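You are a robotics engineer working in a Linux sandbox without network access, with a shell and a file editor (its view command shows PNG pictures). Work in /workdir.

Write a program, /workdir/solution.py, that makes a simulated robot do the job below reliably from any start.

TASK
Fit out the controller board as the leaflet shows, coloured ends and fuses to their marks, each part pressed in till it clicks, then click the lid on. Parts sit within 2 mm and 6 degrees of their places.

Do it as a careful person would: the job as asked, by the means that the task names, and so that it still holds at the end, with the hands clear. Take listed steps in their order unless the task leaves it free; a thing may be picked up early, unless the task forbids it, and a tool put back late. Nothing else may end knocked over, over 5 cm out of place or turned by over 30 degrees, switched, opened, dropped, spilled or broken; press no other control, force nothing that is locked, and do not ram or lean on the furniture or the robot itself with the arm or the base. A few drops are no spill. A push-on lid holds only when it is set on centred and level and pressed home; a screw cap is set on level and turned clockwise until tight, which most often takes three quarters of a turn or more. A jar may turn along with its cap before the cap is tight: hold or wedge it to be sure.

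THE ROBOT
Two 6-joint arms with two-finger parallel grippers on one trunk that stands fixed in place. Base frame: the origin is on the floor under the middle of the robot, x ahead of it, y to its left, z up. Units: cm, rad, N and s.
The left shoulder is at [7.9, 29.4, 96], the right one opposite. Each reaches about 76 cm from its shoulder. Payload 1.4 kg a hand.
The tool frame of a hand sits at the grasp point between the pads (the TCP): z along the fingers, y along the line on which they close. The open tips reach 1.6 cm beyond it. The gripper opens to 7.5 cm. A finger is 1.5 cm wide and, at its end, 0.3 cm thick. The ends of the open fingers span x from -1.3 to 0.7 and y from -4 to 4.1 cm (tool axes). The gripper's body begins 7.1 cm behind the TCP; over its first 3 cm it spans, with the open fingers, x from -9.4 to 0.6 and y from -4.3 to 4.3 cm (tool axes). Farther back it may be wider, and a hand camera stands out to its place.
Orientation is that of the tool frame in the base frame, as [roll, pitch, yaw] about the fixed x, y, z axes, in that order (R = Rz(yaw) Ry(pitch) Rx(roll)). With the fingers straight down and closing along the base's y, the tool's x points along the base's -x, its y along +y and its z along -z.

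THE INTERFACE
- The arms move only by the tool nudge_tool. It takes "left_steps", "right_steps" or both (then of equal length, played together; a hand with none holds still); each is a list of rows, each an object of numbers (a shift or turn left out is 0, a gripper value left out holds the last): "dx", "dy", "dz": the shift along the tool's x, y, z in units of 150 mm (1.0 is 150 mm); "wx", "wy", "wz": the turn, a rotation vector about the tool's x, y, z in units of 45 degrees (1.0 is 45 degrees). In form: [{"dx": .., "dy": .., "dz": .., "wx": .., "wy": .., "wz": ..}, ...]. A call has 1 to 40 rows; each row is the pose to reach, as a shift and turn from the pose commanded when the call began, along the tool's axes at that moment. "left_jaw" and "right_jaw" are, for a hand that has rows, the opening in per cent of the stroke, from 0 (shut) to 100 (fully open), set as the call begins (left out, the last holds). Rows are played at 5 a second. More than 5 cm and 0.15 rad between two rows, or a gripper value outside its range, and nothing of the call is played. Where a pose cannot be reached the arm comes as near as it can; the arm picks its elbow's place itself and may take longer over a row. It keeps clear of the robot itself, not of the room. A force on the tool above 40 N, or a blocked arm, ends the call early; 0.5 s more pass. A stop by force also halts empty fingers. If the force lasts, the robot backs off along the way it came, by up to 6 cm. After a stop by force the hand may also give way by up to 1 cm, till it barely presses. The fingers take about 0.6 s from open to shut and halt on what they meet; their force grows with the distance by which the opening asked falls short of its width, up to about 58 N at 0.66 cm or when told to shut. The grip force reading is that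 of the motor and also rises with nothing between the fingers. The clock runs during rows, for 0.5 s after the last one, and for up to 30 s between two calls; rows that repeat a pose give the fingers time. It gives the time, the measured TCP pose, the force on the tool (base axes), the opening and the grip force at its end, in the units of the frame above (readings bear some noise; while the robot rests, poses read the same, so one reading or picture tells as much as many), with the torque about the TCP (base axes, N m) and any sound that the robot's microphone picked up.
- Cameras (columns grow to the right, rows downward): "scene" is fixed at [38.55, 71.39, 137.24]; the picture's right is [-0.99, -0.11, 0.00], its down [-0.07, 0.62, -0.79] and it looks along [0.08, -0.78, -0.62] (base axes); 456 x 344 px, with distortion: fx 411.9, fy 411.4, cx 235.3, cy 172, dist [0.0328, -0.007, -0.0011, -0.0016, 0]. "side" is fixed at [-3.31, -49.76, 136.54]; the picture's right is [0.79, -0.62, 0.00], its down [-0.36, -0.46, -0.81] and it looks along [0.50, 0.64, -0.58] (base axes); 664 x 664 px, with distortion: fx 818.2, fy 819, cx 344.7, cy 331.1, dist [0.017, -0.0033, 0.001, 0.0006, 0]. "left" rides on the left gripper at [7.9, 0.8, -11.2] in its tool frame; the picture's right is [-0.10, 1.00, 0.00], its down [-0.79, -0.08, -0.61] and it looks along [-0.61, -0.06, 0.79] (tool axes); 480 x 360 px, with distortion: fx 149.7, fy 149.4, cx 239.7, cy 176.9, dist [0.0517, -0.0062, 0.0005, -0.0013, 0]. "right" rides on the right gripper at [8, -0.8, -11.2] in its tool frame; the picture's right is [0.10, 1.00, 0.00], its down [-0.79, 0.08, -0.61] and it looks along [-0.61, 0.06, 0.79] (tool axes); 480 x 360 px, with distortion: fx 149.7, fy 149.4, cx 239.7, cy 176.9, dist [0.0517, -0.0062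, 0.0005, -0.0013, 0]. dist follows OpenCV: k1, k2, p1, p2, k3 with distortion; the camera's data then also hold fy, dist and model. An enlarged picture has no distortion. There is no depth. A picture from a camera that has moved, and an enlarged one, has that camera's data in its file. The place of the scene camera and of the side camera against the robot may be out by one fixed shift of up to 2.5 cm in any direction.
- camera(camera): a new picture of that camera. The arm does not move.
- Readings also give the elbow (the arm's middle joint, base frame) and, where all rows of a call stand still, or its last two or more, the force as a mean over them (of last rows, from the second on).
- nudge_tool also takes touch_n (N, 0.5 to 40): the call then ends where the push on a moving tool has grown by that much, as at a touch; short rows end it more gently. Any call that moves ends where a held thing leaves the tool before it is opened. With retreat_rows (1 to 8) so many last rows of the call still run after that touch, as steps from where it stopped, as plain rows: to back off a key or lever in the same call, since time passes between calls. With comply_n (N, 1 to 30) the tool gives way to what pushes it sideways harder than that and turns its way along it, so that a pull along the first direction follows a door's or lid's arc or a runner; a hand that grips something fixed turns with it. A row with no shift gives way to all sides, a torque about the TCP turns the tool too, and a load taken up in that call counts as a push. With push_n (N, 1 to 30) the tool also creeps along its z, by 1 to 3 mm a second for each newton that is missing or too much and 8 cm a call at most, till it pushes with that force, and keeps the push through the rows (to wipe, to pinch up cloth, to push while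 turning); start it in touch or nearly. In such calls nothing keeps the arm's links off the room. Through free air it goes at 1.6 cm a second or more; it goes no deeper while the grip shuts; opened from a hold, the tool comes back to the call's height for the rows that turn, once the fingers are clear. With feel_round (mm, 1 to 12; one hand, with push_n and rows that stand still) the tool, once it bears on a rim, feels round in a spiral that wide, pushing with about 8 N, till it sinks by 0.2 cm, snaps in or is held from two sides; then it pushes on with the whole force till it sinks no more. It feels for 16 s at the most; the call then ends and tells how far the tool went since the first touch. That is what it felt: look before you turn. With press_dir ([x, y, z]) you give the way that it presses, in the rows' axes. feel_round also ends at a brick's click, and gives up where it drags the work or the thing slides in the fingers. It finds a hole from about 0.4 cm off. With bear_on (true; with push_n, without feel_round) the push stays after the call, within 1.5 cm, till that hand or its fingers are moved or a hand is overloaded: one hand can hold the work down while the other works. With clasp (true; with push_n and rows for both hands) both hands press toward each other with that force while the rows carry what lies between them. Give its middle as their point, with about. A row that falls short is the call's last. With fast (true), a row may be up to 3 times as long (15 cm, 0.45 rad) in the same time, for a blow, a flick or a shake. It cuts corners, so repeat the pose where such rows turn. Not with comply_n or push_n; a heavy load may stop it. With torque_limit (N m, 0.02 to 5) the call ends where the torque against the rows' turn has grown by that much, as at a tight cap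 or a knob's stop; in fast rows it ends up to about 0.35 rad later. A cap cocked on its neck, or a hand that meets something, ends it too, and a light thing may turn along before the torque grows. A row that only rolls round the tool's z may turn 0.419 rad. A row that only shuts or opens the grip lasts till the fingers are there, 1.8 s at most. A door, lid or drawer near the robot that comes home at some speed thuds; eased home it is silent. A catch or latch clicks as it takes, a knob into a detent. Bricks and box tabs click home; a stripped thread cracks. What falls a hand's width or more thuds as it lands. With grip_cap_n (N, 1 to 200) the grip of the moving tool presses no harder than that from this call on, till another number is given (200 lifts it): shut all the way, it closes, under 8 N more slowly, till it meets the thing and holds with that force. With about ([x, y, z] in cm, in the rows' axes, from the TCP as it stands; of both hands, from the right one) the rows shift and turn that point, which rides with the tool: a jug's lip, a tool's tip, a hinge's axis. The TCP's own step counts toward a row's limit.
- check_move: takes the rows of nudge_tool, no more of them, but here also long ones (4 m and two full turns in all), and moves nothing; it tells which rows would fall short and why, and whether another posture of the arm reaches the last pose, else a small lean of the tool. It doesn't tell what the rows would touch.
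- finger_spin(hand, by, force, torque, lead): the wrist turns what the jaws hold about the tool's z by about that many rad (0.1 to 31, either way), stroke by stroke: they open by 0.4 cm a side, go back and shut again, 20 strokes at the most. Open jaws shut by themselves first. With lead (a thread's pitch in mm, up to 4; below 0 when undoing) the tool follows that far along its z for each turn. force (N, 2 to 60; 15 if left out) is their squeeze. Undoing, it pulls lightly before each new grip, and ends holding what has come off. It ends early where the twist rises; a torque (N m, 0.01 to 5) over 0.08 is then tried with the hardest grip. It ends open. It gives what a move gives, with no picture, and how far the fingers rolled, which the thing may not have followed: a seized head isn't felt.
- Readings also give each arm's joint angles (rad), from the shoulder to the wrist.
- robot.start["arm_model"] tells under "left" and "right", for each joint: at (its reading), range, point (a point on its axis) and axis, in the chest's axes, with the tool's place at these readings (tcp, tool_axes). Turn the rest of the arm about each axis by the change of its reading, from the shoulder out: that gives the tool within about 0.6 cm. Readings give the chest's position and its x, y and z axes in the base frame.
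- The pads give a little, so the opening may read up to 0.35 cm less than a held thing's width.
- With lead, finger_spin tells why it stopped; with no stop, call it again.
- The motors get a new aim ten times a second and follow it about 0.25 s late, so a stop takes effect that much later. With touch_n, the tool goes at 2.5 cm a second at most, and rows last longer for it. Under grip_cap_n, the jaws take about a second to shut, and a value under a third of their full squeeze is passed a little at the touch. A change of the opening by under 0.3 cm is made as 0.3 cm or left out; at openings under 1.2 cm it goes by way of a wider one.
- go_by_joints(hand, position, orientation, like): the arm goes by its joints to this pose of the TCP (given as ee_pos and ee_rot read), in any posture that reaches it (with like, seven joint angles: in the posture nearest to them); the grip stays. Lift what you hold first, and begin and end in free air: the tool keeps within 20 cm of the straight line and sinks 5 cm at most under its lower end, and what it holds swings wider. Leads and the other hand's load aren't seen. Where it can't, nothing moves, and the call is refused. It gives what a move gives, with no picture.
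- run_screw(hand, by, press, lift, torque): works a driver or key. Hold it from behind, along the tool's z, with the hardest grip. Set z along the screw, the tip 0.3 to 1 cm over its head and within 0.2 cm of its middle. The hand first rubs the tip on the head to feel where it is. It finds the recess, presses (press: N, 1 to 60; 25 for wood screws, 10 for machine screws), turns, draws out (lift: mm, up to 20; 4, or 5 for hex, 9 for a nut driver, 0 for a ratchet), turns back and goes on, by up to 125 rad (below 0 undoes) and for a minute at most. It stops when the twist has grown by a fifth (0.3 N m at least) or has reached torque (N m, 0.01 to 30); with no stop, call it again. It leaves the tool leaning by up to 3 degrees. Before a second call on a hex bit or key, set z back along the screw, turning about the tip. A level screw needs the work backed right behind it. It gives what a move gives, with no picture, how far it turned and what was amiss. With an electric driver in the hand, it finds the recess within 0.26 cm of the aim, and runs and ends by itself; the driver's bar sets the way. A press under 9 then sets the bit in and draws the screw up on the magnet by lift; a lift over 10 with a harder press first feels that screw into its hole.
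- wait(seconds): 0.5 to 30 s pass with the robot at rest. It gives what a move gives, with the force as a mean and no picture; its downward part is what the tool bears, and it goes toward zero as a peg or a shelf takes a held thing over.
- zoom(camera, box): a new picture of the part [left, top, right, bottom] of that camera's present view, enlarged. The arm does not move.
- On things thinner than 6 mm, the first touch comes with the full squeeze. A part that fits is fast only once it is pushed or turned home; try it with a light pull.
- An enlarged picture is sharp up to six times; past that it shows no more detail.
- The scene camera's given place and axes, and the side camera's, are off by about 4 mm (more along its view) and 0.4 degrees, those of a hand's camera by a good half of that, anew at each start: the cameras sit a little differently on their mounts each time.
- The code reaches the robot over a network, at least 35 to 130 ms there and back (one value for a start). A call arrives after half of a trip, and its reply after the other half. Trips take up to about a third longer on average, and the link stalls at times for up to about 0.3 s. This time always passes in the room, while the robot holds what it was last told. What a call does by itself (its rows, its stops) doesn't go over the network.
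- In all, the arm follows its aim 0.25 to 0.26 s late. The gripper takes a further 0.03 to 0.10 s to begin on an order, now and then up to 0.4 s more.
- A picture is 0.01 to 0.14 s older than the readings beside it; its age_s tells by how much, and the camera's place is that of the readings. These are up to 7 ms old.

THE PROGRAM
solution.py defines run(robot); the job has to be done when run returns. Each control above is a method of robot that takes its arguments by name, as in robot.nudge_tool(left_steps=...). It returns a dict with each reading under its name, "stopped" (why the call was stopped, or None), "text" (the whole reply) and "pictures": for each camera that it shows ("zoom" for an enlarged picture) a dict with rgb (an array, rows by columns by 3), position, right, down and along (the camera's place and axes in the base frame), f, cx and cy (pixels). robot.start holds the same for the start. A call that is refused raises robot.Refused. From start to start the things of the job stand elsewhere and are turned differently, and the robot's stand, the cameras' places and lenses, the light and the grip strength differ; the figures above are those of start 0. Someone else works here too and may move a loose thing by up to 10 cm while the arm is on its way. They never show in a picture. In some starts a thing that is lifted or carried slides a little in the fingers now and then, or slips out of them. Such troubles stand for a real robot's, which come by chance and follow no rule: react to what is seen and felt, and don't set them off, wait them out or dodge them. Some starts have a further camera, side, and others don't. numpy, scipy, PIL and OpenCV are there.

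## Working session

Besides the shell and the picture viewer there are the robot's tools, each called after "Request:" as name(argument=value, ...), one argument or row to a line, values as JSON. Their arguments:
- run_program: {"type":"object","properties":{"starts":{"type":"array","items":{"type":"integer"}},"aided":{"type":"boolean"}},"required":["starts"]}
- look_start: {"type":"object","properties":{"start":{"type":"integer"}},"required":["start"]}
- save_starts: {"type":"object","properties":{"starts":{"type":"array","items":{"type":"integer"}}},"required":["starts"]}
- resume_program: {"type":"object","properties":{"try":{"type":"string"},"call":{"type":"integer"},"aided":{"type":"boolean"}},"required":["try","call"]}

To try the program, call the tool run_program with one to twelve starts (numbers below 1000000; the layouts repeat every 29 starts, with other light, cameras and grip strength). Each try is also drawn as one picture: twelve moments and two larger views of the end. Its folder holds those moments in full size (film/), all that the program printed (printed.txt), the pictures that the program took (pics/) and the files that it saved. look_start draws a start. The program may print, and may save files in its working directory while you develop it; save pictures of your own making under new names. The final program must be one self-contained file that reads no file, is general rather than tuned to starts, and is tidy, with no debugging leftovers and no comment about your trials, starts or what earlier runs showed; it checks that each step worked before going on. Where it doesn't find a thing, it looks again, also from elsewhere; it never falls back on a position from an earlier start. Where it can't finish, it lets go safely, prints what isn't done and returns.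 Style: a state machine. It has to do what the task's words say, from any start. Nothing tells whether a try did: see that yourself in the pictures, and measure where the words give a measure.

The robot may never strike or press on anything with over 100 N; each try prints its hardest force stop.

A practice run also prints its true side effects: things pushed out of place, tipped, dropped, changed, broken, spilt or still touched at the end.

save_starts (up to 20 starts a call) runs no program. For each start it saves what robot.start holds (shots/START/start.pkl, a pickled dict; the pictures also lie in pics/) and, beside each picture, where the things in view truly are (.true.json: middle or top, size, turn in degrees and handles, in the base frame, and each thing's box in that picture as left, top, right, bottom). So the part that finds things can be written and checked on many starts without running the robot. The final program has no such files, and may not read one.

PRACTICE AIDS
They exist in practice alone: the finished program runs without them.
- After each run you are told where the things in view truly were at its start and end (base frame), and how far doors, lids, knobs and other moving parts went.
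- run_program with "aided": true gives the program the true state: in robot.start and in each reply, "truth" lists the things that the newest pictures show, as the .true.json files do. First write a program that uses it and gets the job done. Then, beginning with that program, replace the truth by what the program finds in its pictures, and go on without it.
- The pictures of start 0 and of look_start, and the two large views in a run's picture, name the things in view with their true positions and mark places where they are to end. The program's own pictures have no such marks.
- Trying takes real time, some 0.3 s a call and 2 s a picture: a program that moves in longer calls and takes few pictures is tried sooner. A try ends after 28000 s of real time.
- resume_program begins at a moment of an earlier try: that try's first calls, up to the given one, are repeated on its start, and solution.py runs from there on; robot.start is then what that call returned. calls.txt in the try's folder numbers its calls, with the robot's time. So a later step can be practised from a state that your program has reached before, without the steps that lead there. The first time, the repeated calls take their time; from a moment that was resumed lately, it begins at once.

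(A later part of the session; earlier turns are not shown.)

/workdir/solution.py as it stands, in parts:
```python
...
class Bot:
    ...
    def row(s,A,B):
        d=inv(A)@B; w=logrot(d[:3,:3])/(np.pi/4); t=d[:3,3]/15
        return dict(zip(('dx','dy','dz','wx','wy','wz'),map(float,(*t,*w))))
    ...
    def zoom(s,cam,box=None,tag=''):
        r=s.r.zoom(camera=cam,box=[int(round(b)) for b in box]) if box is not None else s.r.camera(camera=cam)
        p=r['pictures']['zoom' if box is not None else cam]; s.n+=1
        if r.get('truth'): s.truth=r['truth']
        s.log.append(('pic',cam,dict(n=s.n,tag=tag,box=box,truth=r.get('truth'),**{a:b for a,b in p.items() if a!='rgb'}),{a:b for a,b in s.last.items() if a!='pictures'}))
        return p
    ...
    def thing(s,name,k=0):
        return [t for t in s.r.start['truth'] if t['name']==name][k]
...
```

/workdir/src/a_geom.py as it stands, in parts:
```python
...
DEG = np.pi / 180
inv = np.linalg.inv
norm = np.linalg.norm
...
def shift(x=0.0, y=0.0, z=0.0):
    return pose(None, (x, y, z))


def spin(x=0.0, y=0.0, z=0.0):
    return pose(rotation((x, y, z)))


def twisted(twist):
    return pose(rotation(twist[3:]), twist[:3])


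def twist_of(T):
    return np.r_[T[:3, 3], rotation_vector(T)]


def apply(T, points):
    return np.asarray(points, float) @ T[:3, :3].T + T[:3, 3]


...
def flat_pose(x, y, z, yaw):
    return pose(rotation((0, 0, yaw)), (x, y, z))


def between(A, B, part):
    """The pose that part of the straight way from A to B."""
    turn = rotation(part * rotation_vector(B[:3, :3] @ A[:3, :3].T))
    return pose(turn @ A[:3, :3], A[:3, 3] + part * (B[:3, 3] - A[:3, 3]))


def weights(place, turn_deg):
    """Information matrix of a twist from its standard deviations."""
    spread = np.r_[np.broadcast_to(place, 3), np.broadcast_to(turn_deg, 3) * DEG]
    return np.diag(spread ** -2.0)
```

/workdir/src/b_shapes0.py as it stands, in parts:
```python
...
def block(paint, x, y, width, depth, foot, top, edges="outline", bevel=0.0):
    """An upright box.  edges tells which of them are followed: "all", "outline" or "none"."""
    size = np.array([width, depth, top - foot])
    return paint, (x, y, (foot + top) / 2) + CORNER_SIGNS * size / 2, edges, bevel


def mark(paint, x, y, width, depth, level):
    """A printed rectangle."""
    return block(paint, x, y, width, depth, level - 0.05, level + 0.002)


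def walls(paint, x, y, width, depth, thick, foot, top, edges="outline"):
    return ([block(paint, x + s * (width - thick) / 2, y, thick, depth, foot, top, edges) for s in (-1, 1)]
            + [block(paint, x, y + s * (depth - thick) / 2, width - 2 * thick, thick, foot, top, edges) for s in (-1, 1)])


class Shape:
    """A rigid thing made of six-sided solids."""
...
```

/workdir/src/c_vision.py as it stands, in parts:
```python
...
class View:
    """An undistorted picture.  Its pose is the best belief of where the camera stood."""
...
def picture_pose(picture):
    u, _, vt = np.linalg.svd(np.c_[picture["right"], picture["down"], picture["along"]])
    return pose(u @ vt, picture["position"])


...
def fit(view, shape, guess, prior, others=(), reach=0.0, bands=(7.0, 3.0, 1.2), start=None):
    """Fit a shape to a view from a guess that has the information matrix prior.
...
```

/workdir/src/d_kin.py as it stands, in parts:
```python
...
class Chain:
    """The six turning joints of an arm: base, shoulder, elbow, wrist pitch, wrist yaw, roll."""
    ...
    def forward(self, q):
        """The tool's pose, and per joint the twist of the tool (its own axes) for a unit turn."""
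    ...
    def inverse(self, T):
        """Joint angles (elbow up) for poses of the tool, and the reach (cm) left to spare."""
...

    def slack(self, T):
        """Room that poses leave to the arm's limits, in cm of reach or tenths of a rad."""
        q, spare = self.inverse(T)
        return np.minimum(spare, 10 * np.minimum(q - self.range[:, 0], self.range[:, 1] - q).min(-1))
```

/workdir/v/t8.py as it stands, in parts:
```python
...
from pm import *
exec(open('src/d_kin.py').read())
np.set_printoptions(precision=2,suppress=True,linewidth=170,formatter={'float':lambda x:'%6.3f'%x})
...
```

View /workdir/v/c.png

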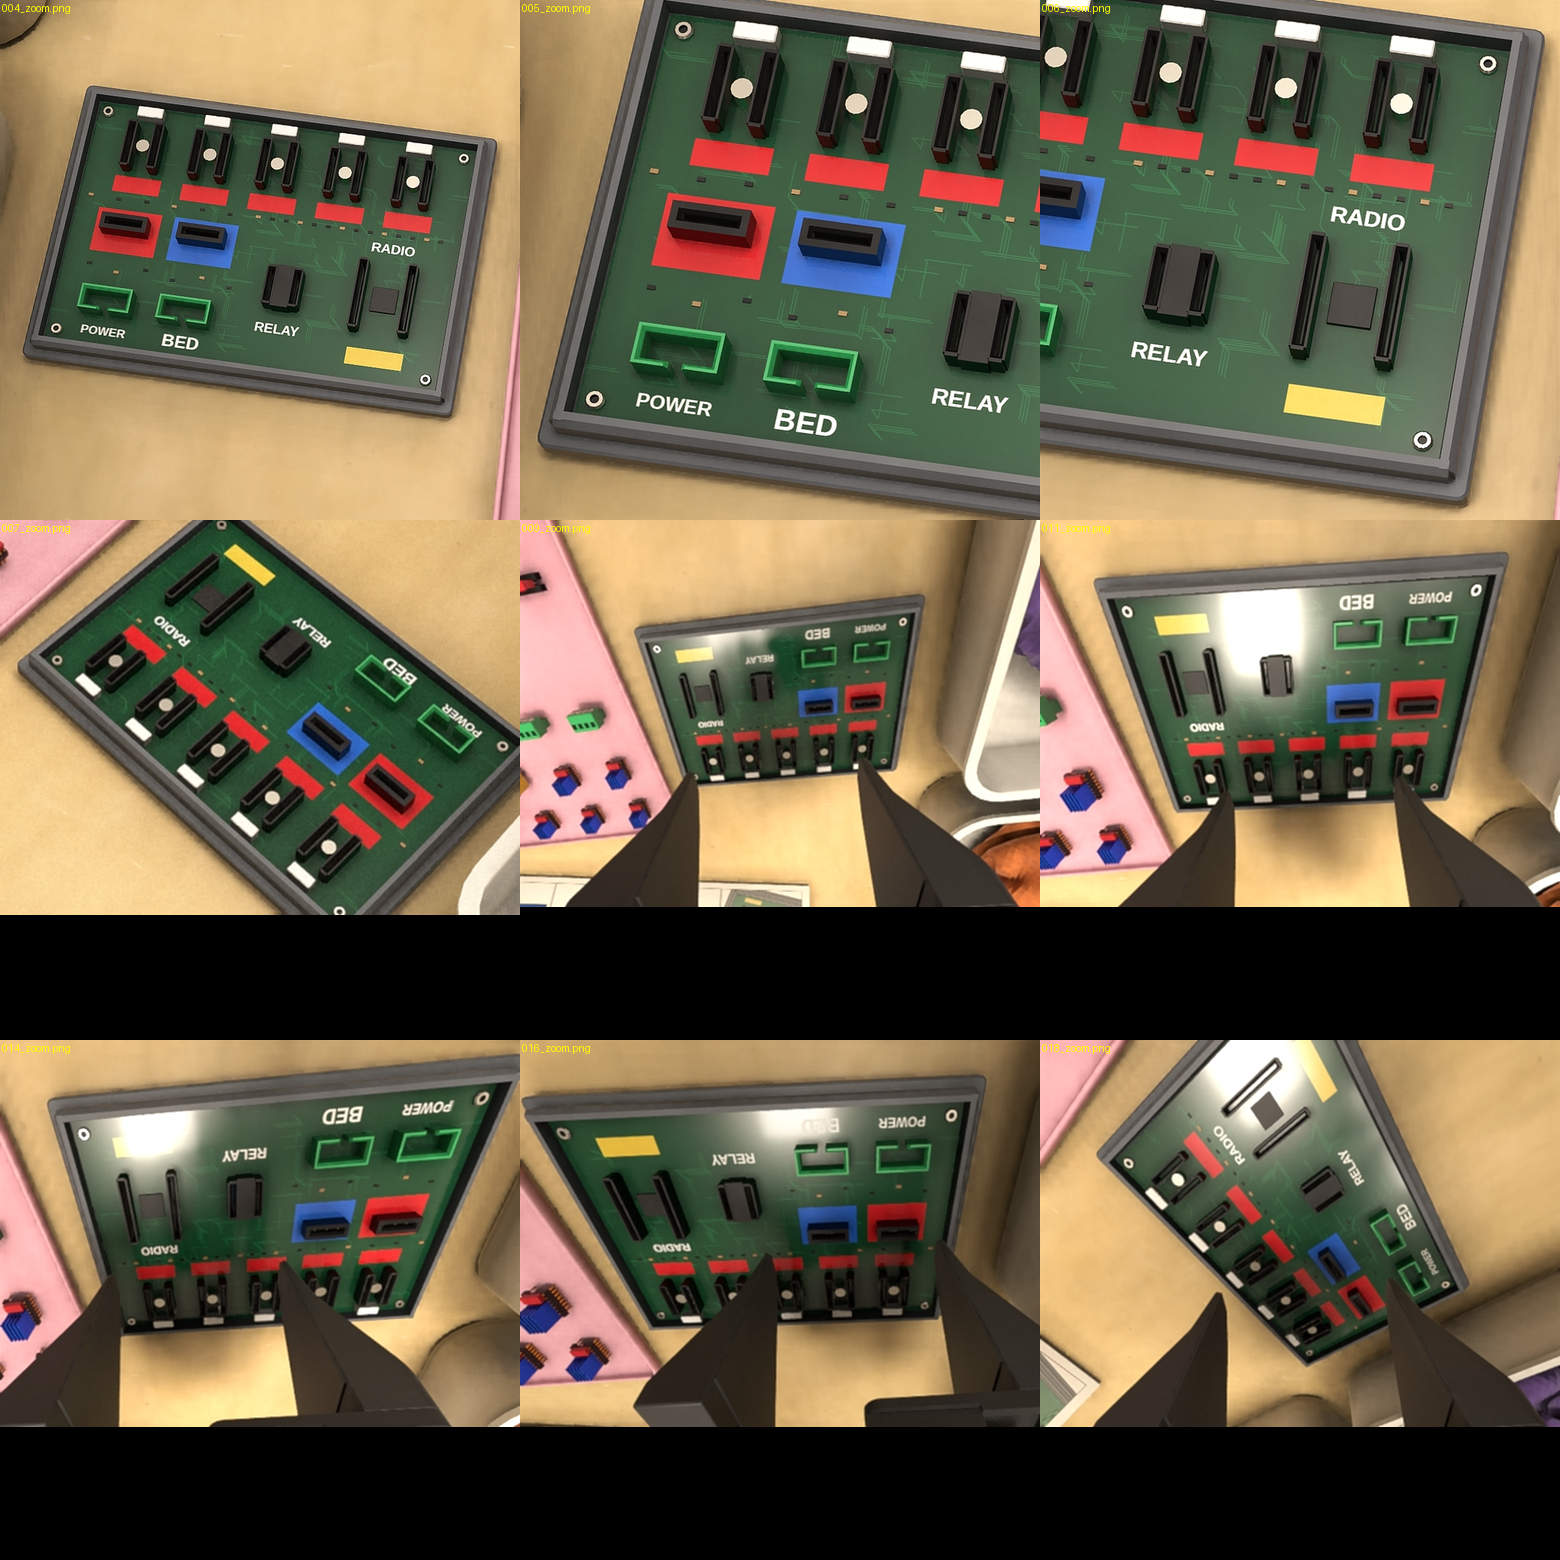

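```bash
cd /workdir && python3 - <<'E'
s=open('src/a_geom.py').read()
s=s.replace('''def apply(T, points):''','''def adjoint(T):
    """Takes a twist in the axes of pose T to the axes that T is given in."""
    A = np.zeros((6, 6))
    A[:3, :3] = A[3:, 3:] = T[:3, :3]
    A[:3, 3:] = np.cross(T[:3, 3], T[:3, :3].T).T
    return A


def apply(T, points):''')
s=s.replace('''def weights(place, turn_deg):
    """Information matrix of a twist from its standard deviations."""
    spread = np.r_[np.broadcast_to(place, 3), np.broadcast_to(turn_deg, 3) * DEG]
    return np.diag(spread ** -2.0)
''','''def doubt(place, turn_deg):
    """Covariance of a twist from its standard deviations."""
    return np.diag(np.r_[np.broadcast_to(place, 3), np.broadcast_to(turn_deg, 3) * DEG] ** 2.0)


def weights(place, turn_deg):
    return inv(doubt(place, turn_deg))
''')
open('src/a_geom.py','w').write(s)
s=open('src/d_kin.py').read()
s=s.replace('''    def slack(self, T):''','''    def joints(self, T):
        """The inverse for one pose, polished so that forward gives that pose back."""
        q = self.inverse(T)[0]
        for _ in range(2):
            here, rates = self.forward(q)
            scale = np.array([1, 1, 1, 25, 25, 25])
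            rates = rates * scale[:, None]
            q = q + np.linalg.solve(rates.T @ rates + 0.3 * np.eye(6), rates.T @ (scale * twist_of(inv(here) @ T)))
        return q

    def slack(self, T):''')
open('src/d_kin.py','w').write(s)
E
cat > src/b_shapes1.py <<'E'
# Every thing's origin is under its middle.  Its front (red end, screws, gold end) is -y.
CARD = 0.9
DRIVER_SOCKETS = [(3.2 * i, 3.8) for i in range(-2, 3)]
FUSE_SOCKETS = {"red": (-6.4, -0.2), "blue": (-2.8, -0.2)}
TERMINAL_SOCKETS = [(-6.4, -4.0), (-2.8, -4.0)]
RELAY_SOCKET = (1.4, -2.2)
RADIO_SOCKET = (6.0, -2.0)


def board_shape():
    solids = [block("grey", 0, 0, 19.8, 13.8, 0, 0.7, bevel=0.05), *walls("grey", 0, 0, 18.9, 12.9, 0.35, 0.6, 1.55),
              block("laminate", 0, 0, 18.7, 12.7, 0.1, CARD, "none")]
    for x, y in DRIVER_SOCKETS:
        solids += [mark("red", x, 2.0, 2.2, 0.81, CARD), block("metal", x, y, 0.55, 0.55, CARD, 1.5, "none"),
                   block("metal", x, 5.55, 1.19, 0.5, CARD, 1.48, "none"), block("white", x, 5.55, 1.2, 0.51, 1.48, 1.49)]
        solids += [block("black", x + s * 0.635, y, 0.43, 2.27, CARD, 1.68) for s in (-1, 1)]
    for paint, (x, y) in FUSE_SOCKETS.items():
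        solids += [mark(paint, x, -0.39, 3.01, 2.19, CARD), block("black", x, y, 2.14, 0.77, CARD, 1.7)]
    for x, y in TERMINAL_SOCKETS:
        solids += walls("green", x, y, 2.33, 1.15, 0.12, 0.8, 1.88)
    x, y = RADIO_SOCKET
    solids += [mark("yellow", x, -4.8, 2.6, 0.81, CARD), block("black", x, y, 1.2, 1.2, CARD, 1.02),
               block("black", *RELAY_SOCKET, 1.61, 1.93, CARD, 1.68)]
    solids += [block("black", x + s * 1.14, y, 0.43, 3.32, CARD, 1.66) for s in (-1, 1)]
    return Shape(solids, 7)


def pin_rows(half_gap, count):
    solids = []
    for x in (-half_gap, half_gap):
        solids.append(block("black", x, 0, 0.23, count * 0.254 + 0.015, 0.6, 0.86))
        solids += [block("pins", x, (i - (count - 1) / 2) * 0.254, 0.064, 0.064, 0, 0.6, "none") for i in range(count)]
    return solids


def driver_shape():
    solids = [block("black", 0, 0, 1.51, 2.05, 0.86, 1.02), block("red", 0, -0.762, 1.08, 0.48, 1.02, 1.39),
              block("fins", 0, 0.3, 1.07, 1.39, 1.02, 1.3)]
    solids += [block("fins", 0.24 * i, 0.3, 0.113, 1.395, 1.02, 2.4) for i in range(-2, 3)]
    return Shape(solids + pin_rows(0.635, 8), 4)


def fuse_shape(paint):
    return Shape([block(paint, 0, 0, 1.9, 0.515, 1.77, 1.9), block(paint, 0, 0, 1.83, 0.385, 0.72, 1.77),
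                  *(block("metal", x, 0, 0.52, 0.08, 0, 0.72, "none") for x in (-0.47, 0.47))], 4)


def terminal_shape():
    solids = [block("green", 0, -0.11, 2.08, 1.4, 0.82, 2.03, bevel=0.065), block("green", 0, 0, 1.9, 0.71, 0, 0.82, bevel=0.02),
              block("green", 0, -0.28, 0.28, 0.56, 0, 0.82)]
    return Shape(solids + [mark("black", (i - 1.5) * 0.508, 0.087, 0.35, 0.434, 2.03) for i in range(4)], 4)


def relay_shape():
    blades = [block("metal", x, y, 0.08, 0.5, 0, 0.6, "none") for x in (-0.6, 0.6) for y in (-0.5, 0.5)]
    return Shape([block("yellow", 0, 0, 1.8, 2.3, 0.6, 2.8, bevel=0.1), *blades], 4)


def radio_shape():
    solids = [block("purple", 0, -0.1, 2.6, 3.99, 0.83, 1.01), mark("gold", 0, -1.555, 2.23, 0.92, 1.01),
              block("metal", 0, 0.4, 1.74, 2.35, 1.01, 1.8, "all")]
    return Shape(solids + pin_rows(1.143, 12), 4)


def lid_shape():
    vents = [mark("black", s * (4.5 + 0.8 * i), 0, 0.3, 8.0, 4.2) for s in (-1, 1) for i in range(6)]
    return Shape([block("lid", 0, 0, 19.7, 13.65, 0, 4.2, "all"), block("black", 0, 0, 5.0, 5.0, 4.2, 6.2, bevel=0.25), *vents], 7)


def finger_shape(opening):
    """Both fingers in the tool's axes, from their sections: z, rear x, front x, inner and outer y."""
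    sections = [(1.48, -0.28, 0.45, 0.0, 0.36), (1.08, -0.8, 0.68, 0.0, 0.385), (-1.32, -2.47, 0.8, 0.0, 0.75),
                (-2.6, -3.98, 0.94, 0.16, 1.16), (-7.1, -9.0, 1.3, 0.3, 2.8)]
    solids = []
    for sign in (-1, 1):
        for near, far in zip(sections, sections[1:]):
            corners = [(cut[1 + i], sign * (opening / 2 + cut[3 + j]), cut[0])
                       for i in (0, 1) for j in (0, 1) for cut in (far, near)]
            solids.append(("finger", corners, "outline" if far[0] > -3 else "none", 0.0))
    return Shape(solids, 5)


E
cat > src/e_belief.py <<'E'
# ----------------------------------------------------------------------------- belief

class Belief:
    """One Kalman filter over the arms' calibration and the poses of all things."""

    def __init__(self):
        self.covariance = np.zeros((0, 0))
        self.blocks = []

    def add(self, covariance, correct):
        """A new block of unknowns; correct is called with each change of their estimate."""
        span = slice(len(self.covariance), len(self.covariance) + len(covariance))
        self.covariance = np.pad(self.covariance, (0, len(covariance)))
        self.covariance[span, span] = covariance
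        self.blocks.append((span, correct))
        return span

    def fade(self, span, keep, added):
        """Keep only that share of what is known of each unknown, and add new doubt."""
        keep = np.broadcast_to(keep, len(added))
        self.covariance[span] *= keep[:, None]
        self.covariance[:, span] *= keep
        self.covariance[span, span] += added

    def rates(self, span, rates=np.eye(6)):
        full = np.zeros((len(rates), len(self.covariance)))
        full[:, span] = rates
        return full

    def spread(self, rates):
        return rates @ self.covariance @ rates.T

    def update(self, rates, information, pull):
        """Take in a measurement, given as its information matrix and that times its surprise."""
        cross = self.covariance @ rates.T
        gain = cross @ inv(np.eye(len(pull)) + information @ rates @ cross)
        step = gain @ pull
        self.covariance -= gain @ information @ cross.T
        self.covariance = (self.covariance + self.covariance.T) / 2
        for span, correct in self.blocks:
            correct(step[span])


class Frame:
    """An uncertain pose, in the room or relative to a parent such as a hand."""

    def __init__(self, belief, local, covariance, parent=None):
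        self.belief, self.local, self.parent = belief, local, parent
        self.span = belief.add(covariance, self.correct)

    def correct(self, step):
        self.local = self.local @ twisted(step)

    @property
    def pose(self):
        return self.local if self.parent is None else self.parent.pose @ self.local

    def rates(self):
        """The twist of this frame per unknown of the belief."""
        own = self.belief.rates(self.span)
        return own if self.parent is None else own + adjoint(inv(self.local)) @ self.parent.rates()

    def seen_from(self, other):
        T = inv(other.pose) @ self.pose
        return T, self.rates() - adjoint(inv(T)) @ other.rates()

    def place(self, local, covariance, parent=None):
        self.local, self.parent = local, parent
        self.belief.fade(self.span, 0.0, covariance)

    def loosen(self, covariance):
        self.belief.fade(self.span, 1.0, covariance)


class Thing(Frame):
    def __init__(self, belief, name, shape, local, covariance):
        super().__init__(belief, local, covariance)
        self.name, self.shape = name, shape


E
cat > src/f_arm.py <<'E'
# ----------------------------------------------------------------------------- arms

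STROKE = 7.5
OFFSET_SPREAD = np.array([0.7, 1.0, 1.0, 4.0, 2.0, 2.0]) * DEG
PLAY_SPREAD = np.array([0.13, 0.15, 0.15, 0.3, 0.3, 0.3]) * DEG
FRICTION_LAG = np.array([0.06, 0.3, 0.25, 0.6, 0.45, 0.8]) * DEG


class Arm:
    """An arm with its gripper and camera.  Its pose is the belief of where the tool truly is."""

    def __init__(self, rig, side):
        self.rig, self.side, self.belief = rig, side, rig.belief
        self.chain = Chain(rig.robot.start, side)
        self.command = self.reading()
        self.angles = self.chain.joints(self.command)
        self.errors = np.zeros(15)
        self.span = self.belief.add(np.diag(np.r_[1.5, 0.7, 0.7, OFFSET_SPREAD, PLAY_SPREAD] ** 2), self.correct)
        self.lens = rig.robot.start["pictures"][side]
        self.given_mount = inv(self.command) @ picture_pose(self.lens)
        self.camera = Frame(self.belief, self.given_mount, doubt(0.3, 0.3), self)
        self.correct(self.errors)

    def correct(self, step):
        """The errors are a shift of the whole arm, lasting joint offsets and passing ones."""
        self.errors = self.errors + step
        T, self.joint_rates = self.chain.forward(self.angles + self.errors[3:9] + self.errors[9:])
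        self.pose = shift(*self.errors[:3]) @ T

    def rates(self):
        shifts = np.r_[self.pose[:3, :3].T, np.zeros((3, 3))]
        return self.belief.rates(self.span, np.c_[shifts, self.joint_rates, self.joint_rates])

    def read(self, name):
        return self.rig.readings[f"{self.side}_{name}"]

    def reading(self):
        return pose(Rotation.from_euler("xyz", self.read("ee_rot")).as_matrix(), self.read("ee_pos"))

    @property
    def opening(self):
        return self.read("grip_width")

    def follow(self, reading):
        """Take in a new reading; the passing errors are forgotten as the arm moves on."""
        angles = self.chain.joints(reading)
        travel = abs(angles - self.angles).max()
        keep = np.exp(-min(travel / 0.02, 0.12) - travel / 0.5)
        self.angles = angles
        self.belief.fade(self.span, np.r_[np.ones(9), np.full(6, keep)],
                         np.diag(np.r_[np.full(3, 0.03 ** 2 * travel), PLAY_SPREAD ** 2 * 0.2 * travel,
                                       PLAY_SPREAD ** 2 * (1 - keep ** 2)]))
        self.correct(np.r_[np.zeros(9), (keep - 1) * self.errors[9:]])

    def angles_for(self, goal):
        """The joint readings at which the tool truly stands at goal."""
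        return self.chain.joints(shift(*-self.errors[:3]) @ goal) - self.errors[3:9] - self.errors[9:]

    def aim(self, goal):
        """The command that brings the tool to goal, with a lead against each joint's friction."""
        angles = self.angles_for(goal)
        return self.chain.forward(angles + FRICTION_LAG * np.tanh(3 * (angles - self.angles) / FRICTION_LAG))[0]

    def play(self, commands, opening=None, **options):
        units = np.r_[15.0, 15.0, 15.0, np.full(3, np.pi / 4)]
        rows = [dict(zip(("dx", "dy", "dz", "wx", "wy", "wz"), map(float, twist_of(inv(self.command) @ T) / units)))
                for T in commands]
        options[f"{self.side}_steps"] = rows
        if opening is not None:
            options[f"{self.side}_jaw"] = float(np.clip(100 * opening / STROKE, 0, 100))
        reply = self.rig.take(self.rig.robot.nudge_tool(**options))
        self.command = self.reading() if reply["stopped"] else commands[-1]
        return reply

    def glide(self, command, pace=2.5, hold=1, **options):
        """Command an eased straight move of at most pace (cm) a row."""
        way = twist_of(inv(self.command) @ command)
        count = int(np.clip(np.ceil(1.5 * max(norm(way[:3]) / pace, norm(way[3:]) / 0.14)), 1, 40 - hold))
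        parts = np.arange(1, count + 1) / count
        commands = [between(self.command, command, u * u * (3 - 2 * u)) for u in parts]
        return self.play(commands + [command] * hold, **options)

    def move(self, goal, **options):
        return self.glide(self.aim(goal), **options)

    def grip(self, opening, rows=3, **options):
        return self.play([self.command] * rows, opening, **options)

    def snap(self, target, zoom):
        """An enlarged picture from the hand's camera, centred on a point."""
        height, width = self.lens["rgb"].shape[:2]
        point = apply(inv(self.camera.pose), target)
        ray = point[:2] / max(point[2], 1.0)
        radius = min(ray @ ray, 3.0)
        k1, k2 = self.lens.get("dist", (0, 0))[:2]
        centre = ray * (1 + k1 * radius + k2 * radius ** 2) * self.lens["f"] + (self.lens["cx"], self.lens["cy"])
        size = np.rint(np.array([width, height]) / zoom)
        corner = np.clip(np.rint(centre - size / 2), 0, (width, height) - size)
        box = [int(v) for v in (*corner, *(corner + size))]
        picture = self.rig.robot.zoom(camera=self.side, box=box)["pictures"]["zoom"]
        self.follow(picture_pose(picture) @ inv(self.given_mount))
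        return View(picture, self.camera.pose)


class Rig:
    """The robot, its latest readings, and the belief about it and the things before it."""

    def __init__(self, robot):
        self.robot, self.readings = robot, robot.start
        self.belief = Belief()
        self.arms = [Arm(self, side) for side in ("left", "right")]
        self.things = []

    def take(self, reply):
        self.readings = reply
        for arm in self.arms:
            arm.follow(arm.reading())
        return reply

    def bodies(self, arm, but=None):
        """All that an arm's camera may see, in that camera's axes."""
        eye = inv(arm.camera.pose)
        return ([(finger_shape(arm.opening), inv(arm.camera.local))]
                + [(thing.shape, eye @ thing.pose) for thing in self.things if thing is not but])

    def measure(self, view, shape, guess, rates, others, least=0.45):
        """Fit a shape near where it is believed to be and, if it shows, update the belief."""
        spread = self.belief.spread(rates)
        prior = inv(spread + doubt(0.03, 0.1))
        reach = 0.25 + 2.5 * np.sqrt(np.linalg.eigvalsh(spread[:3, :3])[-1])
        best = fit(view, shape, guess, prior, others, reach, (7, 4, 2, 1.2))
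        if best.share < 0.75:
            best = max(best, fit(view, shape, guess, prior, others, 0, (10, 6, 3, 2, 1.2)), key=lambda f: f.count)
        if best.share >= least and best.count >= 20:
            ray = best.T[:3, :3].T @ best.T[:3, 3]
            blur = 0.6 * norm(ray) / (view.f * min(norm(shape.high - shape.low), 6.0))
            floor = doubt(0.008, 0.1)
            floor[:3, :3] += np.outer(ray, ray) * blur ** 2
            temper = inv(np.eye(6) + best.information @ floor)
            pull = (best.information + prior) @ twist_of(inv(guess) @ best.T)
            self.belief.update(rates, temper @ best.information, temper @ pull)
        return best

    def observe(self, arm, view, thing, least=0.45):
        guess, rates = thing.seen_from(arm.camera)
        return self.measure(view, thing.shape, guess, rates, self.bodies(arm, thing), least)

    def observe_fingers(self, arm, view):
        guess = inv(arm.camera.local)
        rates = -adjoint(arm.camera.local) @ self.belief.rates(arm.camera.span)
        return self.measure(view, finger_shape(arm.opening), guess, rates, self.bodies(arm)[1:])


E
cat > dev/x0.py <<'E'
# ---- experiment helpers
import pickle, time
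np.set_printoptions(precision=2, suppress=True, linewidth=200)
class Rec:
    def __init__(s, robot):
        s.robot=robot; s.start=robot.start; s.Refused=robot.Refused; s.log=[]; s.truth=robot.start.get('truth')
    def strip(s,r):
        r=dict(r); r['pictures']={k:{a:b for a,b in p.items() if a!='rgb'} for k,p in (r.get('pictures') or {}).items()}; return r
    def __getattr__(s,n):
        def f(**k):
            r=getattr(s.robot,n)(**k); s.log.append((n,k,s.strip(r)))
            if r.get('truth'): s.truth=r['truth']
            return r
        return f
    def save(s): pickle.dump((s.strip(s.start),s.log),open('rec.pkl','wb'))
SH={'controller board':board_shape(),'motor driver':driver_shape(),'terminal block':terminal_shape(),'plug-in relay':relay_shape(),'radio module':radio_shape(),'red blade fuse':fuse_shape('red'),'blue blade fuse':fuse_shape('blue'),'fan lid':lid_shape()}
DOWN=pose(np.diag([-1.,1,-1]))
PINCH=np.array([-0.05,0,0.85])
def hand(p,heading,lean): return shift(*p)@spin(z=heading)@spin(y=-lean)@DOWN@shift(*-PINCH)
def tw(T):
    t=twist_of(T); return '[%5.2f %5.2f %5.2f |%5.1f %5.1f %5.1f]'%(*t[:3],*t[3:]/DEG)
def setup(robot):
    rig=Rig(robot); L,R=rig.arms
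    R.move(hand((25,-38,97),-.3,0)); L.move(hand((32,12,95),0,5*DEG),hold=2)
    v=L.snap(L.pose[:3,3],3); f=rig.observe_fingers(L,v); print('fingers',f.share,f.count,tw(inv(L.given_mount)@L.camera.local))
    v=L.snap([46,5,75],1.5)
    for t in robot.truth:
        if t['name'] in SH: rig.things.append(Thing(rig.belief,t['name'],SH[t['name']],flat_pose(*t['centre'][:2],t['foot_top_z'][0],t['yaw']*DEG),doubt((.3,.3,.04),(.1,.1,2))))
    get=lambda n:sorted([t for t in rig.things if t.name==n],key=lambda t:norm(t.pose[:2,3]-(6,30)))
    B=get('controller board')[0]
    for d,hd,ln in(((-3,0,10),0,10),((0,-3,7),-40,20)):
        L.move(hand(B.pose[:3,3]+d,hd*DEG,ln*DEG),hold=3); f=rig.observe(L,L.snap(B.pose[:3,3],2),B); print('board %.2f'%f.share,f.count,L.errors[:3],L.errors[3:9]/DEG)
    return rig,L,B,get
def extra(r):
    t=r['text']; return ' / '.join(l for l in t.split('\n') if l and not l.startswith(('left_','right_','chest','time','left joints','right joints')))
def pick(rig,A,P,G,width,force):
    up=shift(z=4)
    if norm(A.pose[:2,3]-P.pose[:2,3])>3: A.move(shift(z=max(0,82-A.pose[2,3]))@A.pose,hold=0)
    A.move(up@P.pose@G,hold=4,opening=width+1.2)
    for h in(1.6,0.5,0):
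        f=rig.observe(A,A.snap(apply(P.pose,(0,0,1.5)),5),P); print('  pick %.2f'%f.share,f.count,tw(inv(P.pose)@A.pose@inv(G)))
        A.move(shift(z=h)@P.pose@G,pace=1)
    f=rig.observe(A,A.snap(apply(P.pose,(0,0,1.5)),5),P); print('  pick %.2f'%f.share,f.count,tw(inv(P.pose)@A.pose@inv(G)))
    r=A.grip(0,6,grip_cap_n=force); print('  grip',A.opening,A.read('gripper_force'),extra(r))
    X=inv(A.pose)@P.pose; d=twist_of(shift(*-PINCH)@X@G@shift(*PINCH)); d[[1,3,5]]=0
    X=shift(*PINCH)@twisted(d)@shift(*-PINCH)@inv(G); Ad=adjoint(inv(X)@shift(*PINCH))
    P.place(X,Ad@doubt((.08,.04,.08),(1,2,1))@Ad.T,A)
    r=A.move(shift(z=4.5)@A.pose,pace=1.5); f=rig.observe(A,A.snap(apply(P.pose,(0,0,1.5)),6),P); print('  held %.2f'%f.share,f.count,tw(G@P.local),A.opening,extra(r))
def look(rig,A,B,P,S,msg,z=5):
    P.loosen(doubt(.02,.7)); B.loosen(doubt((.02,.02,0),(0,0,.1)))
    v=A.snap(apply(B.pose@S,(0,0,.5)),z); f=rig.observe(A,v,B,.35); g=rig.observe(A,v,P,.35)
    lag=A.command[:3,3]-A.reading()[:3,3]
    print('  #%d %-7s b%.2f p%.2f'%(len(rig.robot.log),msg,f.share,g.share),tw(inv(B.pose@S)@P.pose),'F',np.array(rig.readings.get(A.side+'_mean force',A.read('wrist_force'))),'lag',lag,'inhand',tw(P.G@P.local),extra(rig.readings))
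    return inv(B.pose@S)@P.pose
def run(robot):
    robot=Rec(robot)
    try: main(robot)
    finally: robot.save()
E
cat > dev/e5.py <<'E'
def main(robot):
    rig,A,B,get=setup(robot)
    for i,P in enumerate(get('motor driver')[:3]):
        G=P.G=hand((0,.15,1.95),90*DEG,20*DEG)
        pick(rig,A,P,G,1.1,40)
        S=shift(*DRIVER_SOCKETS[i],1.75)
        goal=lambda h:B.pose@S@shift(z=h)@inv(P.local)
        A.move(goal(2.5),hold=3); look(rig,A,B,P,S,'hover',2.5)
        for h in(1,.4,.15):
            A.move(goal(h),pace=.7); look(rig,A,B,P,S,'h%.2f'%h)
        if i==0:
            for k in range(8):
                A.glide(shift(z=-.25)@A.command,pace=.3,hold=2); look(rig,A,B,P,S,'down')
        elif i==1:
            A.glide(shift(z=-.4)@A.command,pace=.3,hold=2); look(rig,A,B,P,S,'down')
            for n in(8,15,25):
                A.play([A.command]*8,push_n=n,press_dir=list(-A.pose[2,:3])); look(rig,A,B,P,S,'push%d'%n)
        else:
            A.play([A.command]*8,push_n=20,feel_round=3,press_dir=list(-A.pose[2,:3])); look(rig,A,B,P,S,'feel')
        A.grip(2.2); P.place(P.pose,doubt(.2,3)); look(rig,A,B,P,S,'open')
        A.glide(shift(z=5)@A.command); look(rig,A,B,P,S,'up'); A.command=A.reading() if i else A.command
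E
cat > mk.sh <<'E'
#!/bin/bash
cd /workdir; cat src/a_geom.py src/b_shapes0.py src/b_shapes1.py src/c_vision.py src/d_kin.py src/e_belief.py src/f_arm.py dev/x0.py dev/$1.py > solution.py; python3 -c "import solution"
E
chmod +x mk.sh; ./mk.sh e5
```

```text
(no output)
```

Request:
run_program(
  starts=[12],
  aided=true,
)

```text
start 12: the program ran to its end; ended at 137 s after 106 calls; force stops 0; side effects: cb base is still touched; picture: runs/008_start12/film.png
truly, at the start (base frame, cm): controller board middle [41.9, 15.5, 75.0], turned -92.0 degrees; motor driver middle [50.4, 0.2, 75.6], turned -89.0 degrees; motor driver middle [50.5, -4.8, 75.6], turned -89.0 degrees; motor driver middle [50.6, -9.8, 75.6], turned -89.0 degrees; motor driver middle [45.6, 0.1, 75.6], turned -89.0 degrees; motor driver middle [45.7, -4.9, 75.6], turned -89.0 degrees; red blade fuse middle [31.4, -0.1, 75.4], turned -89.0 degrees; blue blade fuse middle [31.5, -5.1, 75.4], turned -89.0 degrees; terminal block middle [40.3, 0.0, 75.4], turned -89.0 degrees; terminal block middle [40.4, -5.0, 75.4], turned -89.0 degrees; plug-in relay middle [45.1, -9.9, 75.8], turned -89.0 degrees; radio module middle [35.0, -10.1, 75.3], turned -89.0 degrees; fan lid middle [41.3, -20.9, 77.5], turned 1.0 degrees; antistatic tray middle [41.1, -12.6, 74.6], turned -89.0 degrees; folded teal t-shirt middle [39.1, -43.5, 77.1], turned -89.0 degrees; folded teal t-shirt middle [40.0, -44.2, 75.0], turned -91.0 degrees
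truly, at the end (base frame, cm): controller board middle [42.0, 15.7, 78.7], turned -92.0 degrees; motor driver middle [45.1, 0.5, 75.6], turned -90.0 degrees; motor driver middle [50.5, -4.8, 75.6], turned -89.0 degrees; motor driver middle [50.6, -9.8, 75.6], turned -89.0 degrees; motor driver middle [46.0, 22.0, 80.3], turned -91.0 degrees; motor driver middle [45.9, 18.8, 80.2], turned -91.0 degrees; red blade fuse middle [31.4, -0.1, 75.4], turned -89.0 degrees; blue blade fuse middle [31.5, -5.1, 75.4], turned -89.0 degrees; terminal block middle [40.3, 0.0, 75.4], turned -89.0 degrees; terminal block middle [40.4, -5.0, 75.4], turned -89.0 degrees; plug-in relay middle [45.1, -9.9, 75.8], turned -89.0 degrees; radio module middle [35.0, -10.1, 75.3], turned -89.0 degrees; fan lid middle [41.3, -20.9, 77.5], turned 1.0 degrees; folded teal t-shirt middle [39.1, -43.5, 77.1], turned -89.0 degrees; purple t-shirt middle [35.8, 40.9, 77.9], its own corners (two of the hem, then the upper outer ends) [[39.0, 45.0, 74.5], [36.5, 40.1, 74.5], [24.6, 39.8, 74.5], [31.9, 43.4, 74.5]], the middle of its top edge [33.4, 41.7, 81.3], 16% lying open; folded teal t-shirt middle [40.0, -44.2, 75.0], turned -91.0 degrees
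 [-0.6 -0.6  1.3] lag [ 0.07 -0.16 -0.1 ] inhand [-0.00 -0.08  0.19 | -0.7   0.6  -0.5] 
  #70 down    b0.78 p0.81 [ 0.06  0.04 -0.20 | -0.1  -0.5  -0.1] F [-0.69 -0.46  2.66] lag [ 0.05 -0.17 -0.12] inhand [-0.01 -0.07  0.19 | -0.7   0.6  -0.5] 
  #72 push8   b0.75 p0.78 [ 0.05  0.03 -0.52 | -0.1  -0.4  -0.1] F [-2.05  0.5  10.52] lag [ 0.06 -0.17  0.26] inhand [-0.01 -0.08  0.19 | -0.8   0.8  -0.5] 
  #74 push15  b0.75 p0.78 [ 0.05  0.02 -0.53 | -0.3  -0.4  -0.1] F [-3.    0.64 16.3 ] lag [ 0.09 -0.17  0.37] inhand [-0.01 -0.09  0.19 | -0.9   0.8  -0.6] 
  #76 push25  b0.77 p0.80 [ 0.03 -0.00 -0.62 | -0.3  -0.5  -0.1] F [-5.9   1.84 25.24] lag [ 0.15 -0.17  0.55] inhand [-0.01 -0.09  0.20 | -1.0   0.7  -0.5] heard: snap
  #78 open    b0.78 p0.74 [ 0.06 -0.11 -0.53 | -1.1  -1.7   0.2] F [-1.87  0.39  0.06] lag [ 0.09 -0.14  0.26] inhand [-18.45 -17.61 -83.68 |-161.1  -4.1   1.5] 
  #80 up      b0.75 p0.67 [ 0.09 -0.09 -0.54 | -0.9  -2.3   0.7] F [ 0.5 -0.4 -3.3] lag [-0.02 -0.09  1.66] inhand [-18.43 -17.63 -83.67 |-161.0  -3.6   2.5] 
  pick 0.00 0 [ 0.12  0.06  4.41 |  0.0  -0.4   0.4]
  pick 0.00 0 [ 0.02  0.05  1.89 | -0.0  -0.2   0.3]
  pick 0.00 0 [ 0.06  0.07  0.79 | -0.0  -0.2   0.3]
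  pick 0.00 0 [ 0.12  0.03  0.31 |  0.0  -0.3   0.3]
  grip 0.0 33.9 
  held 0.00 0 [-0.00 -0.12 -0.27 | -0.2   0.0  -0.0] 0.0 
  #94 hover   b0.81 p0.11 [ 0.14 -0.13  2.62 | -0.2  -0.2   0.3] F [ 5.4  -2.51 -1.71] lag [ 0.15 -0.02 -0.  ] inhand [-0.00 -0.12 -0.27 | -0.2   0.0  -0.0] 
  #96 h1.00   b0.71 p0.13 [ 0.02  0.15  1.25 | -0.1  -0.3   0.2] F [-1.   0.8  2.3] lag [-0.01  0.14 -0.46] inhand [-0.00 -0.12 -0.27 | -0.2   0.0  -0.0] 
  #98 h0.40   b0.72 p0.12 [-0.05 -0.06  0.61 | -0.1  -0.2   0.2] F [-0.7  0.8  2.3] lag [ 0.13  0.11 -0.46] inhand [-0.00 -0.12 -0.27 | -0.2   0.0  -0.0] 
  #100 h0.15   b0.72 p0.08 [-0.04 -0.05  0.37 | -0.2  -0.1   0.1] F [-0.4  0.3  3.8] lag [ 0.1   0.1  -0.48] inhand [-0.00 -0.12 -0.27 | -0.2   0.0  -0.0] 
  #102 feel    b0.73 p0.00 [-0.03 -0.10 -2.08 | -0.7  -0.5  -0.5] F [-2.25  0.43 10.02] lag [0.16 0.05 2.03] inhand [-0.00 -0.12 -0.27 | -0.2   0.0  -0.0] the left tool went since the first touch: [0.03, -0.01, 0.0]
  #104 open    b0.76 p0.00 [ 0.08 -0.09 -1.93 | -0.6  -0.6  -0.6] F [-0.38  0.34  0.5 ] lag [0.14 0.15 1.88] inhand [-15.22 -17.91 -82.29 |-160.6  -5.3  -0.2] 
  #106 up      b0.03 p0.00 [ 0.08 -0.09 -1.93 | -0.6  -0.6  -0.6] F [-1.3  0.6 -6.6] lag [ 0.01 -0.08  3.  ] inhand [-15.22 -17.91 -82.29 |-160.6  -5.3  -0.2]
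```

```bash
cd /workdir && head -42 runs/008_start12/printed.txt | cut -c1-220
```

```text
fingers 0.9009009009009009 100 [-0.29 -0.27 -0.51 | -0.1  -0.1  -0.0]
board 0.83 375 [-0.34 -0.02  0.01] [ 0.03 -0.08 -0.02 -0.68  0.41 -0.08]
board 0.77 436 [-0.28 -0.01 -0.01] [-0.04 -0.15  0.03 -0.58  0.4  -0.42]
  pick 0.67 155 [-0.10  0.05  3.83 | -0.2   0.0   0.6]
  pick 0.70 172 [-0.13 -0.04  1.48 | -0.2   0.5  -0.1]
  pick 0.64 159 [-0.03 -0.03  0.40 | -0.1   0.1  -0.1]
  pick 0.65 150 [-0.12 -0.17 -0.18 | -0.1   0.2  -0.1]
  grip 1.39 33.8 
  held 0.76 188 [-0.00  0.01  0.19 | -0.9   0.1  -0.4] 1.39 
  #22 hover   b0.80 p0.33 [ 0.25 -0.03  2.51 |  0.5  -0.3  -0.4] F [ 5.37 -1.98 -1.42] lag [ 0.26 -0.08  0.2 ] inhand [-0.00  0.01  0.20 | -0.8   0.1  -0.4] 
  #24 h1.00   b0.75 p0.81 [ 0.02 -0.19  0.85 | -0.1  -0.3  -0.4] F [-4.6  0.3  1.7] lag [ 0.25  0.06 -0.09] inhand [ 0.00  0.00  0.20 | -0.9  -0.2  -0.6] 
  #26 h0.40   b0.76 p0.82 [-0.02  0.08  0.41 | -0.1  -0.0   0.1] F [-4.   1.4  1.7] lag [ 0.3  -0.   -0.08] inhand [ 0.00 -0.00  0.20 | -1.0  -0.2  -0.7] 
  #28 h0.15   b0.77 p0.84 [-0.07 -0.09  0.09 |  0.0   0.1  -0.0] F [0.9 0.5 1.2] lag [ 0.11  0.08 -0.19] inhand [ 0.00 -0.00  0.20 | -1.0  -0.1  -0.8] 
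  #30 down    b0.79 p0.82 [-0.00 -0.08 -0.18 | -0.3  -0.3   0.0] F [-2.54  0.31  2.42] lag [ 0.12  0.09 -0.15] inhand [ 0.01 -0.01  0.20 | -1.4  -0.3  -0.7] 
  #32 down    b0.77 p0.82 [-0.00 -0.05 -0.44 | -0.2  -0.2  -0.2] F [-0.88  0.12  2.67] lag [ 0.1   0.05 -0.14] inhand [ 0.00 -0.02  0.20 | -1.3  -0.2  -0.8] 
  #34 down    b0.78 p0.81 [ 0.00 -0.03 -0.48 | -0.2  -0.1  -0.2] F [-1.68  0.3   6.17] lag [ 0.08  0.08 -0.3 ] inhand [ 0.00 -0.02  0.21 | -1.3  -0.1  -0.9] 
  #36 down    b0.77 p0.81 [ 0.00 -0.00 -0.49 | -0.0  -0.1  -0.2] F [-4.29  1.   12.1 ] lag [ 0.1   0.1  -0.48] inhand [-0.00 -0.02  0.21 | -1.3  -0.1  -0.8] 
  #38 down    b0.78 p0.81 [ 0.01  0.00 -0.52 | -0.1  -0.1  -0.2] F [-4.75  1.29 17.82] lag [ 0.09  0.06 -0.68] inhand [-0.00 -0.02  0.21 | -1.3  -0.1  -0.8] 
  #40 down    b0.78 p0.79 [ 0.02 -0.04 -0.59 | -0.2  -0.2  -0.1] F [-4.02  0.66 21.24] lag [ 0.14  0.08 -0.81] inhand [ 0.00 -0.02  0.21 | -1.5  -0.1  -0.7] heard: snap
  #42 down    b0.79 p0.80 [ 0.03 -0.02 -0.61 | -0.4  -0.1   0.0] F [-7.53  1.24 27.5 ] lag [ 0.16  0.11 -0.97] inhand [-0.00 -0.02  0.22 | -1.7  -0.1  -0.6] 
  #44 down    b0.78 p0.81 [ 0.03 -0.00 -0.64 | -0.5  -0.1   0.0] F [-7.4   1.29 29.22] lag [ 0.22  0.02 -1.01] inhand [-0.00 -0.02  0.22 | -1.8  -0.0  -0.7] 
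  #46 open    b0.78 p0.69 [-0.00  0.09 -0.48 |  5.0  -0.4  -0.1] F [-0.83 -0.1   0.49] lag [ 0.02  0.06 -1.49] inhand [-21.67 -17.92 -83.83 |-154.9  -4.5  -0.1] 
  #48 up      b0.78 p0.62 [ 0.01  0.09 -0.51 |  5.2  -0.4   0.0] F [ 0.8 -0.6 -3.1] lag [-0.08  0.02  0.29] inhand [-21.67 -17.90 -83.80 |-154.8  -4.2  -0.1] 
  pick 0.66 145 [-0.50 -0.05  3.87 | -0.3   0.6   1.5]
  pick 0.70 168 [-0.04  0.06  1.55 |  0.0   0.2  -0.3]
  pick 0.64 152 [-0.04  0.04  0.37 |  0.1   0.1  -0.2]
  pick 0.64 150 [-0.07  0.01 -0.08 |  0.1   0.1  -0.2]
  grip 1.39 34.6 
  held 0.65 179 [-0.00 -0.07  0.19 | -0.6   0.5  -0.3] 1.39 
  #62 hover   b0.80 p0.42 [ 0.21  0.04  2.43 |  0.1  -0.4  -0.4] F [ 5.32 -1.99 -1.64] lag [ 0.16 -0.09  0.25] inhand [-0.00 -0.08  0.19 | -0.5   0.6  -0.5] 
  #64 h1.00   b0.73 p0.81 [-0.06 -0.10  0.89 | -0.4   0.3  -0.2] F [-3.5  1.4  1.1] lag [ 0.22  0.08 -0.12] inhand [-0.01 -0.09  0.20 | -0.8   0.7  -0.5] 
  #66 h0.40   b0.75 p0.81 [-0.11 -0.08  0.22 | -0.3   0.3  -0.1] F [ 0.2 -0.5  1.9] lag [ 0.08 -0.16 -0.11] inhand [-0.02 -0.08  0.20 | -0.7   0.9  -0.5] 
  #68 h0.15   b0.76 p0.80 [ 0.06  0.01  0.18 | -0.1  -0.5  -0.1] F [-0.6 -0.6  1.3] lag [ 0.07 -0.16 -0.1 ] inhand [-0.00 -0.08  0.19 | -0.7   0.6  -0.5] 
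  #70 down    b0.78 p0.81 [ 0.06  0.04 -0.20 | -0.1  -0.5  -0.1] F [-0.69 -0.46  2.66] lag [ 0.05 -0.17 -0.12] inhand [-0.01 -0.07  0.19 | -0.7   0.6  -0.5] 
  #72 push8   b0.75 p0.78 [ 0.05  0.03 -0.52 | -0.1  -0.4  -0.1] F [-2.05  0.5  10.52] lag [ 0.06 -0.17  0.26] inhand [-0.01 -0.08  0.19 | -0.8   0.8  -0.5] 
  #74 push15  b0.75 p0.78 [ 0.05  0.02 -0.53 | -0.3  -0.4  -0.1] F [-3.    0.64 16.3 ] lag [ 0.09 -0.17  0.37] inhand [-0.01 -0.09  0.19 | -0.9   0.8  -0.6] 
  #76 push25  b0.77 p0.80 [ 0.03 -0.00 -0.62 | -0.3  -0.5  -0.1] F [-5.9   1.84 25.24] lag [ 0.15 -0.17  0.55] inhand [-0.01 -0.09  0.20 | -1.0   0.7  -0.5] heard: snap
  #78 open    b0.78 p0.74 [ 0.06 -0.11 -0.53 | -1.1  -1.7   0.2] F [-1.87  0.39  0.06] lag [ 0.09 -0.14  0.26] inhand [-18.45 -17.61 -83.68 |-161.1  -4.1   1.5] 
  #80 up      b0.75 p0.67 [ 0.09 -0.09 -0.54 | -0.9  -2.3   0.7] F [ 0.5 -0.4 -3.3] lag [-0.02 -0.09  1.66] inhand [-18.43 -17.63 -83.67 |-161.0  -3.6   2.5] 
  pick 0.00 0 [ 0.12  0.06  4.41 |  0.0  -0.4   0.4]
  pick 0.00 0 [ 0.02  0.05  1.89 | -0.0  -0.2   0.3]
  pick 0.00 0 [ 0.06  0.07  0.79 | -0.0  -0.2   0.3]
```

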